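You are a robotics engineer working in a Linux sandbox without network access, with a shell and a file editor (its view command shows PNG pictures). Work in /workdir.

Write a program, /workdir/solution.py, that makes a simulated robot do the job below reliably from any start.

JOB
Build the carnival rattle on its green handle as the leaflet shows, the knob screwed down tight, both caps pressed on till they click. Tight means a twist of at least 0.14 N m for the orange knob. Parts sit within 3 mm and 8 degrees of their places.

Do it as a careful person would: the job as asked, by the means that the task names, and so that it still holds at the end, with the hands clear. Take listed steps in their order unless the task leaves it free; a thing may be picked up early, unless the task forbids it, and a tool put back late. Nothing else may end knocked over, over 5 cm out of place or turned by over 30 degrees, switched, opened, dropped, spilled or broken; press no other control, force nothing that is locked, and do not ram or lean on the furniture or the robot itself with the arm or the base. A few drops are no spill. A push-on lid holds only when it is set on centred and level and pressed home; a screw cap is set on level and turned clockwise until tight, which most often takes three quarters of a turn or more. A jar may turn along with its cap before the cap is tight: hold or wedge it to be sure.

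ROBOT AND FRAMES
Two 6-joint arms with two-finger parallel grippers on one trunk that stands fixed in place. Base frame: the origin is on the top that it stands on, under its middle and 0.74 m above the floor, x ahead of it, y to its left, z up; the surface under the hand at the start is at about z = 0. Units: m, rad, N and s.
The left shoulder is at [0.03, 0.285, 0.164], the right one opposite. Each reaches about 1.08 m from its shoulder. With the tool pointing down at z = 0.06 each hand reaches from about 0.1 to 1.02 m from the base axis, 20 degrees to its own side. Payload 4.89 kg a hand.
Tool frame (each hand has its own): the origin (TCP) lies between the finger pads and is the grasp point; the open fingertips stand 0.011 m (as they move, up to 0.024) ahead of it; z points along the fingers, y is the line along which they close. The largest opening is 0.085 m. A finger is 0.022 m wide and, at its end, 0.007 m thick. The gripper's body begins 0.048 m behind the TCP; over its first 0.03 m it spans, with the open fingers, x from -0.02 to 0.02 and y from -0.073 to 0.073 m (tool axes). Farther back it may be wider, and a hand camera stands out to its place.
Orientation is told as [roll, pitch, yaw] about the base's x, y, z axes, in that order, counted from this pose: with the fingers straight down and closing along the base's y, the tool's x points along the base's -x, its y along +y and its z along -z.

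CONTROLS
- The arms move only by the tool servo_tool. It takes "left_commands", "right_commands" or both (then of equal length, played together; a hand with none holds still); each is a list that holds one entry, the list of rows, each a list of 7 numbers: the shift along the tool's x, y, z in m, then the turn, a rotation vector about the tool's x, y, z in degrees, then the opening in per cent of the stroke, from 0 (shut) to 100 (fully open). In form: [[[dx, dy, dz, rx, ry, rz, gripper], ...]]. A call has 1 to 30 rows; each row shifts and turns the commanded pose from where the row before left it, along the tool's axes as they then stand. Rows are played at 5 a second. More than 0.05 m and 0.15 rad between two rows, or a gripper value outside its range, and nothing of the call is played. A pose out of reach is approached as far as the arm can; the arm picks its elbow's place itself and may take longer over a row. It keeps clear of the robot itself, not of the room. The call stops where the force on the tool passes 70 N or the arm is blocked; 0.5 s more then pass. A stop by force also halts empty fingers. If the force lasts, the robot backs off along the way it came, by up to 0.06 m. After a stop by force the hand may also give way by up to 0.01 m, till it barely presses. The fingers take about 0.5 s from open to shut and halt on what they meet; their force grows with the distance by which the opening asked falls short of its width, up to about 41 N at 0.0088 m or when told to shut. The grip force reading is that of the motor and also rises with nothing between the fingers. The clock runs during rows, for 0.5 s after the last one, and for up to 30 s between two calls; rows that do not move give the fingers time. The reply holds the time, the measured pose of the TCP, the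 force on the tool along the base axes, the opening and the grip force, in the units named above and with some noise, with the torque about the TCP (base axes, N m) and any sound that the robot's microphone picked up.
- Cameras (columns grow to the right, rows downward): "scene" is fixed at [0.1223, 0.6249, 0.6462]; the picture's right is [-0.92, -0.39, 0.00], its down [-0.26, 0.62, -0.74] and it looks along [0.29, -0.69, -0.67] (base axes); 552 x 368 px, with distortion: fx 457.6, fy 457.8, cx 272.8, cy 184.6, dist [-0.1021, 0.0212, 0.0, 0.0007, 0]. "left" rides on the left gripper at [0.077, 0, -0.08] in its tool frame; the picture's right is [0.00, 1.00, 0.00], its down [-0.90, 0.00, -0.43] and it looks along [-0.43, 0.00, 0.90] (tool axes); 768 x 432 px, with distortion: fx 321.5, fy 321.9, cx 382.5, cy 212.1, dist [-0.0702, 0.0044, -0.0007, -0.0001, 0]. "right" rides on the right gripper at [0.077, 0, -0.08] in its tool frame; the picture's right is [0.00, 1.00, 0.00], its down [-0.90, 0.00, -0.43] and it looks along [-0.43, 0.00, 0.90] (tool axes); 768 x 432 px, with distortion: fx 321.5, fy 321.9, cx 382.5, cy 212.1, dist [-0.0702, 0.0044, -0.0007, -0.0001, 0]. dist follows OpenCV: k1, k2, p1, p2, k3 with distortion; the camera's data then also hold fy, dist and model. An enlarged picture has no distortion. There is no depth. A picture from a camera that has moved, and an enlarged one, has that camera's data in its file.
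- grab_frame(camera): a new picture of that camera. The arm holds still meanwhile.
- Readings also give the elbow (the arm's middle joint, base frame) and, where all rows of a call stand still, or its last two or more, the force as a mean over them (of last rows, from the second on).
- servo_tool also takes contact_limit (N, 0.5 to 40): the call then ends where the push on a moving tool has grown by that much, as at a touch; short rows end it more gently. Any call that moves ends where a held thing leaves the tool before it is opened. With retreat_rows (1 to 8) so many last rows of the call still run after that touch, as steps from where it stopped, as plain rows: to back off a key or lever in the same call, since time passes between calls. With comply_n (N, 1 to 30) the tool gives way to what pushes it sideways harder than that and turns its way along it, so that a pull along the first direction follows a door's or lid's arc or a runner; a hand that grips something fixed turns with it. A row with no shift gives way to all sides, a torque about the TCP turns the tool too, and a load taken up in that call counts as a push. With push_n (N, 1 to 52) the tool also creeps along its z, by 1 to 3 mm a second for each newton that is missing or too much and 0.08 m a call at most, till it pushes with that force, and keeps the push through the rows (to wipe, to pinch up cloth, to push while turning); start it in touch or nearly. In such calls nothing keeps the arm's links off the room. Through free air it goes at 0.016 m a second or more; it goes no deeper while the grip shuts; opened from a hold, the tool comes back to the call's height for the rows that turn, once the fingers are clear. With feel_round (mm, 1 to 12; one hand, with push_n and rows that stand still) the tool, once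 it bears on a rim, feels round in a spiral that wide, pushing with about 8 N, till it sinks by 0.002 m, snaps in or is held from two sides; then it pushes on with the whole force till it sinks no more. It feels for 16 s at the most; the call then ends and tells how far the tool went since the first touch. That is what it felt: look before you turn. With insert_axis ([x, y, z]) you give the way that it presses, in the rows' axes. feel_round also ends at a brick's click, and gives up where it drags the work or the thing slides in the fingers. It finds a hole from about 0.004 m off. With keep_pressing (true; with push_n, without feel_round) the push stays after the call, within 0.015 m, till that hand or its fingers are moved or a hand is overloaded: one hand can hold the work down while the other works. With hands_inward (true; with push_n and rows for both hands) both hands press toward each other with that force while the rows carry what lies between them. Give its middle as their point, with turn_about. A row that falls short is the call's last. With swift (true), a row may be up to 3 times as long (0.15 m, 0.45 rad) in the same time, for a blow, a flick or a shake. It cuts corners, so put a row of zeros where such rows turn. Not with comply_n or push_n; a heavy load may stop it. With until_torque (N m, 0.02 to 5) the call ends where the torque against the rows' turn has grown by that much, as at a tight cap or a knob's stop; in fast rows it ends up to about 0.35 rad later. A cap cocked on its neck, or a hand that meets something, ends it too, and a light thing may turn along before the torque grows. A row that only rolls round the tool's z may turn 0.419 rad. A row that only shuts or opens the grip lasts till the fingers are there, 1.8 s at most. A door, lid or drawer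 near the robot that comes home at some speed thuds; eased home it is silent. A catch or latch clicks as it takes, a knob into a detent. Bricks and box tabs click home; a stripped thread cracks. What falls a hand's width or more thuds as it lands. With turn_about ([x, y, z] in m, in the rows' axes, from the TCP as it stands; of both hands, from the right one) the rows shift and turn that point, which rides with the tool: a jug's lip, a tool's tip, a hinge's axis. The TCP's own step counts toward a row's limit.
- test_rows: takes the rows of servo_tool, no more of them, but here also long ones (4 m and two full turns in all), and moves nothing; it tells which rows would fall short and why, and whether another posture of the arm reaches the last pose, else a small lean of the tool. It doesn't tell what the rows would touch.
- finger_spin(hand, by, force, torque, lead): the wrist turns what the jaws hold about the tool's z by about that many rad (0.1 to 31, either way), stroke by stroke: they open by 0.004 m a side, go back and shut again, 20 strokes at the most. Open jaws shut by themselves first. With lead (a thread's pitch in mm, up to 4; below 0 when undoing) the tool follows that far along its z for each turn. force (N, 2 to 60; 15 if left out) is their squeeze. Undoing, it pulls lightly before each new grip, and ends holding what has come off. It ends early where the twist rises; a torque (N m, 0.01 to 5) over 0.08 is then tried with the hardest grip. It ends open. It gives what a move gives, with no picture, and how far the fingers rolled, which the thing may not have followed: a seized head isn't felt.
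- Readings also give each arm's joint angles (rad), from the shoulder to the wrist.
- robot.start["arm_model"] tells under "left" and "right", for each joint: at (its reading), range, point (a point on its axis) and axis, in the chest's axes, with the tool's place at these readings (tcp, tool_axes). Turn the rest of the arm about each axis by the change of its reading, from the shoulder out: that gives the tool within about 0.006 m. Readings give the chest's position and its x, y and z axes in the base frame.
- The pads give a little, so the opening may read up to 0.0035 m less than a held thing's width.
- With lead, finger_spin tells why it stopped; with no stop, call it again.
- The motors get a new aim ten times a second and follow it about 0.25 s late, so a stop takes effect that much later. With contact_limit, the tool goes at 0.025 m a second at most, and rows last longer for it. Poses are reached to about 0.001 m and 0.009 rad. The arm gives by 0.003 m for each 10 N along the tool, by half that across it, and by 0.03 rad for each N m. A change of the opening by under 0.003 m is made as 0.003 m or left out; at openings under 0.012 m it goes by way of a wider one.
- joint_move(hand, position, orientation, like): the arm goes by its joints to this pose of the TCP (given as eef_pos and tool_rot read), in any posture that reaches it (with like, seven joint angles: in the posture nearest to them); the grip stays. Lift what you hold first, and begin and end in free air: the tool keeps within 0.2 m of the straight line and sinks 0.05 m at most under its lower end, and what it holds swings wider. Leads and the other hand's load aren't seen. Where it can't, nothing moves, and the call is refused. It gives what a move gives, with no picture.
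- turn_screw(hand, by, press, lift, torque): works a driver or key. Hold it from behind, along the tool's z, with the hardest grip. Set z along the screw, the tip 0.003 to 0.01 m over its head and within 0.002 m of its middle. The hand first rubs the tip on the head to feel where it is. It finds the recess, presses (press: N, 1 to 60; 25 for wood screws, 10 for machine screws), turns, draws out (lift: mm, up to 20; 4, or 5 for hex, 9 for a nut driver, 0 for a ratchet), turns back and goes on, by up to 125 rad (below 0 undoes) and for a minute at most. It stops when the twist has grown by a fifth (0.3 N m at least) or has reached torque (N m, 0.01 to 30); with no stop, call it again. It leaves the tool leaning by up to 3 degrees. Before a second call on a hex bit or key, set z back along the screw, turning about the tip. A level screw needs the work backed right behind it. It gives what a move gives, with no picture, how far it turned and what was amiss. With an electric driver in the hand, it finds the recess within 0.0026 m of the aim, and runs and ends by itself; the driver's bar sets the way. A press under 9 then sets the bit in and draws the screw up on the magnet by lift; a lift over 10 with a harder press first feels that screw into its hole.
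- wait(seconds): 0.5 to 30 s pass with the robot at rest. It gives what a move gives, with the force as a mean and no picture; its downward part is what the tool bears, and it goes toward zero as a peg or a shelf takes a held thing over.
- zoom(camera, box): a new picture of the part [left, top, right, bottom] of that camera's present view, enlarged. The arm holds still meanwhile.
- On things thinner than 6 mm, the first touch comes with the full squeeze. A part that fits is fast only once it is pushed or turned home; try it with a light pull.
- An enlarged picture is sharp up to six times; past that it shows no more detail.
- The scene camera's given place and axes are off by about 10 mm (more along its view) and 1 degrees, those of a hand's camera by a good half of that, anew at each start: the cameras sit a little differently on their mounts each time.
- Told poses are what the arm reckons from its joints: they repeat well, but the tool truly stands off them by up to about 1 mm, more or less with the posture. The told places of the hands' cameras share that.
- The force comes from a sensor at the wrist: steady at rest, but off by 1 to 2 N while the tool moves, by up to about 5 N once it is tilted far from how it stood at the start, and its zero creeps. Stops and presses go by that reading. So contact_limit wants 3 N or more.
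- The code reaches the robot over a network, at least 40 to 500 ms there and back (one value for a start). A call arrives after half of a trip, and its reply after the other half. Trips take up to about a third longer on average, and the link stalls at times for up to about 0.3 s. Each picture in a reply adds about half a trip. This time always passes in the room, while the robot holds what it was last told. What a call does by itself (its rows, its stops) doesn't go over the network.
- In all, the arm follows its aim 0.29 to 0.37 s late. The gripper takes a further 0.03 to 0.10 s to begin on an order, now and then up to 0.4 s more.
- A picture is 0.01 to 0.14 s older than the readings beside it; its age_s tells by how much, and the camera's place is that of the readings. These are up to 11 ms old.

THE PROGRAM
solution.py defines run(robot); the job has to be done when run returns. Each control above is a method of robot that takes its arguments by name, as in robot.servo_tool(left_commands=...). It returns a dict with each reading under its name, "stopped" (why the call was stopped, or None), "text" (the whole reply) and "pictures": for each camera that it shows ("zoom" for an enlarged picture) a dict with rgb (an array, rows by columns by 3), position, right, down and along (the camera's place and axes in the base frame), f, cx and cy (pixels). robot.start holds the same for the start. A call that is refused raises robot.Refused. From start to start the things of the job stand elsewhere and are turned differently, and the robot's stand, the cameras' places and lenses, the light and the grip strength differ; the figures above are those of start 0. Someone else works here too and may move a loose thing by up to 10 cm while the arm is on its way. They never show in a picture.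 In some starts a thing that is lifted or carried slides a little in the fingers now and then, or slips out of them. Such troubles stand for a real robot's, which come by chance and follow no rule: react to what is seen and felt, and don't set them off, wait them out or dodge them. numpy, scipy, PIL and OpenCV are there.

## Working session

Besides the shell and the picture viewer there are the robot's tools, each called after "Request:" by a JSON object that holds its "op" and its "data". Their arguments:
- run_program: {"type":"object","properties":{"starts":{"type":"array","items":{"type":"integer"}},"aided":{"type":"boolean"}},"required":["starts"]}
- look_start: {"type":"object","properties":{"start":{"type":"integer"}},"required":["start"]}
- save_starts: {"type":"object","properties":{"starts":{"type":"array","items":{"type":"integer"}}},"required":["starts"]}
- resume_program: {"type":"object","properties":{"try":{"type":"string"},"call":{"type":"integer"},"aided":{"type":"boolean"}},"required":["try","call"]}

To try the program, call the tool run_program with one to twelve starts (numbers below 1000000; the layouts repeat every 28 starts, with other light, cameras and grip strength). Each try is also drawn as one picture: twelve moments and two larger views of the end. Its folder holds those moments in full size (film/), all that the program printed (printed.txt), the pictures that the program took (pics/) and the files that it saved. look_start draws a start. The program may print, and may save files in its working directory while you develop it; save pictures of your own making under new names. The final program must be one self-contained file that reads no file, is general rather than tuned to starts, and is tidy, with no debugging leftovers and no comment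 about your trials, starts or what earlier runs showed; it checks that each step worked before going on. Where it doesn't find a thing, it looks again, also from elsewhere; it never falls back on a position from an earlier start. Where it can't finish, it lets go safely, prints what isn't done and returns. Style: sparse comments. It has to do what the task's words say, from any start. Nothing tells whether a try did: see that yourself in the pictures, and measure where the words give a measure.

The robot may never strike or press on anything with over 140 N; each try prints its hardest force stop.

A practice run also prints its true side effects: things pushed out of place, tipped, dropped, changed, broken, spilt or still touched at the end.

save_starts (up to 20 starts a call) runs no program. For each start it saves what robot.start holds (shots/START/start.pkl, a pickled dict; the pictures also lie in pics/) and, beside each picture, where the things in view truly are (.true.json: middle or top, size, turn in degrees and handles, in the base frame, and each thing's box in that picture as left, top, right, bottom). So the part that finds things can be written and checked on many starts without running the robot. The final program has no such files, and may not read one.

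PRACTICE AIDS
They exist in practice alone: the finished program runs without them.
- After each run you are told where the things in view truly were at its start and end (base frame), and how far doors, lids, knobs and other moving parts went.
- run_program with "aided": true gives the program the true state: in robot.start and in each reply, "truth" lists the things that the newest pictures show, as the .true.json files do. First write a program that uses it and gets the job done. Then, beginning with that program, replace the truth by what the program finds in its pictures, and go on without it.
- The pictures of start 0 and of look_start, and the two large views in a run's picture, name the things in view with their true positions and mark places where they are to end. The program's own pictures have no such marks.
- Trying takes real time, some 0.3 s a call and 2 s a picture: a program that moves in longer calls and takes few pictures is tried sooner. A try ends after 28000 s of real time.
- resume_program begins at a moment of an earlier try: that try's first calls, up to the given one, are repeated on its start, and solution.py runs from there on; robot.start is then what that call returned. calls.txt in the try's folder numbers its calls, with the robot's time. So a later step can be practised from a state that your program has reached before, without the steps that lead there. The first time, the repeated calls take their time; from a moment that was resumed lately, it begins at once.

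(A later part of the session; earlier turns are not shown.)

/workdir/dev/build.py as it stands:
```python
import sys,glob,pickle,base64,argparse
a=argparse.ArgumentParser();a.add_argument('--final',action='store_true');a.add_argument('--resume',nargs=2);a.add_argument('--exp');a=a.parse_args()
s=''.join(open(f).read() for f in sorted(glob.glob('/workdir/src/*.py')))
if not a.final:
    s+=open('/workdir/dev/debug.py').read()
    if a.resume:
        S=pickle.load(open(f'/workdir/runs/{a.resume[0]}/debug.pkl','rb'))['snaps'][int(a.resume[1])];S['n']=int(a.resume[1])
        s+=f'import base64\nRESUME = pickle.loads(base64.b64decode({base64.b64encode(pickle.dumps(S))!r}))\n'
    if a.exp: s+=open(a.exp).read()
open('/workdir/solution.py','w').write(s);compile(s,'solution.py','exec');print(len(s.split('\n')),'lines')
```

```bash
cd /workdir && cat dev/debug.py && cat dev/l.sh dev/s.sh dev/u.sh && python3 dev/build.py
```

```text
# ---- development only
import pickle, os, time, traceback
np.set_printoptions(suppress=True, linewidth=200, precision=2)
_LOG = open('log.txt', 'w')
_STATE = dict(n=0, t=0.0, pic=0, job=None)
def _log(*a):
    print(f'[{_STATE["n"]} {_STATE["t"]:.0f}s]', *a, file=_LOG); _LOG.flush()
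_print = print
def print(*a, **k):
    if k: return _print(*a, **k)
    _log('PRINT', *a); _print(f'[{_STATE["n"]}]', *a)
class _Spy:
    def __init__(s, robot): s._r = robot; s.start = robot.start; s.Refused = robot.Refused
    def __getattr__(s, name):
        f = getattr(s._r, name)
        def call(**k):
            _STATE['n'] += 1
            r = f(**k)
            _STATE['t'] = r.get('time_s', _STATE['t'])
            if name == 'test_rows':
                if 'every row' not in r['text']: _log('test_rows', r['text'][:160].replace('\n', ' '))
            elif name not in ('zoom', 'grab_frame'):
                h = k.get('hand') or ('left' if 'left_commands' in k else 'right' if 'right_commands' in k else _STATE['job'].arm.name)
                extra = [l for l in r['text'].split('\n') if not l.startswith(('left', 'right', 'time_s', 'chest'))]
                opts = {a: b for a, b in k.items() if 'commands' not in a}
                _log(' ', name[:5], h[0], len(k.get(h + '_commands', [[]])[0]), opts or '', 'p', np.array(r[h + '_eef_pos']) * 1e3, 'r', np.degrees(r[h + '_tool_rot']).round(1),
                     'F', np.array(r[h + '_wrist_force']), 'M', np.array(r[h + '_wrist_torque']), 'w', r[h + '_grip_width'], r['stopped'] or '', ' | '.join(extra)[:400])
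            return r
        return call
_views = []
_align = align
def align(views, shape, place, sigma, reaches=(10, 6, 4, 3), x=None):
    x, share = _align(views, shape, place, sigma, reaches, x)
    for v in views:
        v.fits = getattr(v, 'fits', {})
        if share >= v.fits.get(id(shape), (0, 0, -1))[2]: v.fits[id(shape)] = (shape, place(x, 0), share)
    return x, share
def _flush():
    while _views:
        n, tag, v = _views.pop(0)
        im = np.clip(v.rgb * 1.25, 0, 255).astype(np.uint8); txt = f'{n} {tag}'
        for shape, T, share in getattr(v, 'fits', {}).values():
            txt += f' {share:.2f}'
            i, uv, _, rim = seen_edges(v, shape, T)
            for (a, b), r in zip(uv, rim): cv2.circle(im, (int(a * 16), int(b * 16)), 14, (0, 255, 0) if r else (0, 255, 255), -1, cv2.LINE_AA, 4)
            J = _STATE['job']
            _log('   fit', n, tag, round(share, 2), len(i), (apply(inv(J.rig), T[:3, 3]) * 1e3, np.degrees(logr(inv(J.rig) @ T))) if J.rig is not None else '')
        cv2.putText(im, txt, (5, 18), 0, 0.6, (255, 255, 0), 2)
        cv2.imwrite(f'v{n:04d}.jpg', im[..., ::-1], [1, 85])
        _VIEWS[n] = dict(tag=tag, T=v.T, f=v.f, c=v.c, tool=v.tool, w=v.w, state=v.state)
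_VIEWS = {}
def _snapshot(J):
    return dict(rig=J.rig, spindle=J.spindle.T, post=J.post.T, arm=J.arm and J.arm.name,
                parts=[{k: v for k, v in p.__dict__.items() if k in ('T', 'fell', 'placed', 'clicked', 'done')} for p in J.parts],
                arms=[dict(aim=a.aim, exit=a.exit, grip=a.grip, mount=a.mount, gains=a.gains, held=a.held, part=a.part and J.parts.index(a.part),
                           lens=dict({k: v for k, v in a.lens.items() if k != 'rgb'}, shape=a.lens['rgb'].shape)) for a in (J.left, J.right)])
_view = Arm.view
def _spy_view(self, points=None):
    if not (_STACK and _STACK[-1].startswith('study')): _flush()
    v = _view(self, points)
    v.tool, v.w, v.state = self.T, self.width, _snapshot(_STATE['job'])
    _views.append((_STATE['n'], '/'.join(_STACK[-2:]), v))
    return v
Arm.view = _spy_view
_STACK, _SNAPS = [], {}
def _trace(cls, name):
    f = getattr(cls, name)
    def g(self, *a, **k):
        _flush()
        tag = name + ''.join(':' + x.name for x in a if hasattr(x, 'name'))
        _STACK.append(tag); _log('>' * len(_STACK), tag); _SNAPS[_STATE['n']] = _snapshot(self)
        try:
            r = f(self, *a, **k)
            _flush()
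            if name == 'plan' and r:
                ends = [(round(self.arm.heading(T @ G) / DEG), round(angle((T @ G)[:3, 2], -UP) / DEG)) for T, G in ((a[0].T, r.take), (r.goal, r.grasp)) if T is not None]
                _log('plan', self.arm.name, 'cost', round(r.cost, 2), 'heading/lean', ends, 'tilt', round(a[0].tilt(r.goal) / DEG), 'bite', round(r.bite / MM, 1), 'open', round((r.opening - r.width) / MM))
            if name in ('study', 'glance'): _log(name, a[0].name, (apply(inv(self.rig), a[0].T[:3, 3]) * 1e3, np.degrees(logr(inv(self.rig) @ a[0].T)).round(1), round(a[0].tilt(a[0].T) / DEG)) if r else None)
            if name == 'measure_hold': _log('held', self.arm.held[:3, 3] * 1e3, 'axis', np.degrees(self.arm.held[:2, 2]))
            if name == 'calibrate': _log('gains', self.arm.gains, 'mount', self.arm.mount[:3, 3] * 1e3, 'rig', self.rig[:3, 3] * 1e3, yaw_of(self.rig) / DEG)
            return r
        except Trouble as e:
            if not hasattr(e, 'seen'): e.seen = 1; _log('TROUBLE', e)
            raise
        finally: _STACK.pop()
    setattr(cls, name, g)
for _n in ('find_rig calibrate scan glance study plan grasp measure_hold release set_aside sight_guide set_on confirm fit clear_site '
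           'tighten press_home hand_over slide finish follow_rig').split():
    if hasattr(Job, _n): _trace(Job, _n)
_init = Job.__init__
def _spy_init(self, robot):
    _STATE['job'] = self
    S = globals().get('RESUME')
    if S:
        robot.start = dict(robot.start, pictures={n: dict(a['lens'], rgb=np.zeros(a['lens']['shape'])) for n, a in zip(('left', 'right'), S['arms'])}, arm_model={n: dict(point=[[0.06, y, 0]]) for n, y in (('left', 0.42), ('right', -0.42))})
    _init(self, robot)
    if S:
        _STATE['n'] = S['n']; self.build = self.assemble
        self.rig, self.spindle.T, self.post.T, self.arm = S['rig'], S['spindle'], S['post'], S['arm'] and getattr(self, S['arm'])
        for p, d in zip(self.parts, S['parts']): p.__dict__.update(d)
        for a, d in zip((self.left, self.right), S['arms']):
            a.__dict__.update({k: v for k, v in d.items() if k != 'lens'}); a.part = None if d['part'] is None else self.parts[d['part']]
Job.__init__ = _spy_init
_run = run
def run(robot):
    t = time.process_time()
    try:
        globals().get('experiment', _run)(_Spy(robot))
    except Exception:
        print(traceback.format_exc()[-900:])
    _flush(); _SNAPS[_STATE['n']] = _snapshot(_STATE['job'])
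    pickle.dump(dict(views=_VIEWS, snaps=_SNAPS), open('debug.pkl', 'wb'))
    print('end', round(_STATE['t']), 's, cpu', round(time.process_time() - t))
#!/bin/bash
# run lo hi
awk -v lo=$2 -v hi=$3 '{n=substr($1,2)+0; if(n>=lo && n<=hi) print}' /workdir/runs/$1/log.txt | sed -e 's/array//g; s/  */ /g; s/\[ /[/g; s/contact_limit/cl/; s/; the commanded pose is now the measured one//g' | cut -c1-${4:-190}
#!/bin/bash
grep -E "DROP|TRUTH|TROUBLE|\] study|\] plan |> (slide)|\] held|passed its" runs/$1/log.txt | sed -n '/DROP/,$p' | grep -v "study .* None" | sed -e 's/array//g; s/  */ /g; s/thin wooden //; s/foot_top_z/z/; s/heading.lean//' | cut -c1-${2:-125} | awk '{k=$0; sub(/^\[[^]]*\]/,"",k); if (k!=p) print; p=k}'
#!/bin/bash
# run from-pattern
grep -E "TROUBLE|\] study|\] plan |> (slide|fit)" runs/$1/log.txt | sed -n "/$2/,\$p" | sed -e 's/array//g; s/  */ /g; s/heading.lean//; s/), (.*)), /) /' | cut -c1-${3:-90} | awk '{k=$0; sub(/^\[[^]]*\]/,"",k); if (k!=p) print; p=k}'
1873 lines
```

Request:
{"op": "run_program", "data": {"starts": [1004,1005]}}

```text
start 1004: the program ran to its end; ended at 825 s after 340 calls; force stops 0; side effects: none; picture: runs/040_start1004/film.png
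truly, at the start (base frame, m): blue side plate middle [0.368, 0.072, 0.04], turned -90.0 degrees; yellow cog middle [0.311, -0.056, 0.023], turned 4.0 degrees; thin wooden tongue middle [0.368, -0.12, 0.026], turned -90.0 degrees; red checked side plate middle [0.368, -0.308, 0.022], turned -90.0 degrees; white washer middle [0.298, -0.255, 0.021], turned -90.0 degrees; orange knob middle [0.334, -0.164, 0.02], turned -155.0 degrees; pink cap middle [0.226, -0.206, 0.017], turned 155.0 degrees; rattle leaflet middle [0.559, -0.036, 0.133], turned -84.0 degrees; rattle handle middle [0.238, -0.065, 0.082], turned -90.0 degrees; teal painting t-shirt middle [0.52, -0.614, 0.036], its own corners (two of the hem, then the upper outer ends) [[0.599, -0.61, 0.005], [0.527, -0.618, 0.005], [0.471, -0.516, 0.005], [0.575, -0.691, 0.005]], the middle of its top edge [0.436, -0.591, 0.009], 20% lying open; shirt basket middle [0.523, -0.605, 0.045], turned 90.0 degrees; rattle work board middle [0.293, -0.12, 0.05], turned -90.0 degrees
truly, at the end (base frame, m): blue side plate middle [0.239, -0.123, 0.117], turned -90.0 degrees; yellow cog middle [0.238, -0.065, 0.114], turned 1.0 degrees; purple slotted block middle [0.239, -0.183, 0.114], turned -90.0 degrees; thin wooden tongue middle [0.239, -0.135, 0.113], turned -90.0 degrees; red checked side plate middle [0.239, -0.123, 0.129], turned -90.0 degrees; white washer middle [0.238, -0.065, 0.134], turned -66.0 degrees; orange knob middle [0.238, -0.065, 0.147], turned 91.0 degrees; pink cap middle [0.25, -0.184, 0.139], turned 4.0 degrees; pink cap middle [0.229, -0.185, 0.139], turned 138.0 degrees; teal painting t-shirt middle [0.52, -0.614, 0.036], its own corners (two of the hem, then the upper outer ends)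 [[0.599, -0.61, 0.005], [0.527, -0.618, 0.005], [0.471, -0.516, 0.005], [0.575, -0.691, 0.005]], the middle of its top edge [0.436, -0.591, 0.009], 20% lying open; shirt basket middle [0.523, -0.605, 0.045], turned 90.0 degrees; folded teal t-shirt middle [0.263, -0.655, 0.031], turned -89.0 degrees; folded teal t-shirt middle [0.273, -0.651, 0.01], turned -91.0 degrees
[340] end 825 s, cpu 62

start 1005: the program ran to its end; ended at 860 s after 334 calls; force stops 0; side effects: none; picture: runs/040_start1005/film.png
truly, at the start (base frame, m): blue side plate middle [0.368, 0.072, 0.04], turned -90.0 degrees; yellow cog middle [0.258, 0.017, 0.023], turned -113.0 degrees; purple slotted block middle [0.281, 0.197, 0.019], turned -126.0 degrees; thin wooden tongue middle [0.368, -0.12, 0.026], turned -90.0 degrees; red checked side plate middle [0.368, -0.308, 0.022], turned -90.0 degrees; white washer middle [0.298, -0.255, 0.021], turned -90.0 degrees; orange knob middle [0.325, -0.134, 0.02], turned -170.0 degrees; pink cap middle [0.204, -0.272, 0.017], turned 14.0 degrees; rattle leaflet middle [0.554, -0.116, 0.133], turned -87.0 degrees; teal painting t-shirt middle [0.52, -0.614, 0.036], its own corners (two of the hem, then the upper outer ends) [[0.599, -0.61, 0.005], [0.527, -0.618, 0.005], [0.471, -0.516, 0.005], [0.575, -0.691, 0.005]], the middle of its top edge [0.436, -0.591, 0.009], 20% lying open; shirt basket middle [0.523, -0.605, 0.045], turned 90.0 degrees; rattle handle middle [0.238, -0.065, 0.082], turned -90.0 degrees
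truly, at the end (base frame, m): blue side plate middle [0.238, -0.123, 0.117], turned -90.0 degrees; yellow cog middle [0.238, -0.065, 0.114], turned -89.0 degrees; purple slotted block middle [0.239, -0.183, 0.114], turned -90.0 degrees; thin wooden tongue middle [0.239, -0.136, 0.113], turned -90.0 degrees; red checked side plate middle [0.238, -0.123, 0.129], turned -90.0 degrees; white washer middle [0.238, -0.065, 0.134], turned -45.0 degrees; orange knob middle [0.238, -0.065, 0.147], turned 91.0 degrees; pink cap middle [0.249, -0.185, 0.139], turned -163.0 degrees; pink cap middle [0.228, -0.185, 0.139], turned 7.0 degrees; teal painting t-shirt middle [0.52, -0.614, 0.036], its own corners (two of the hem, then the upper outer ends) [[0.599, -0.61, 0.005], [0.527, -0.618, 0.005], [0.471, -0.516, 0.005], [0.575, -0.691, 0.005]], the middle of its top edge [0.436, -0.591, 0.009], 20% lying open; shirt basket middle [0.523, -0.605, 0.045], turned 90.0 degrees; folded teal t-shirt middle [0.263, -0.655, 0.031], turned -89.0 degrees; folded teal t-shirt middle [0.273, -0.651, 0.01], turned -91.0 degrees
[136] Trying again: the left arm could not get there
[334] end 859 s, cpu 68
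```

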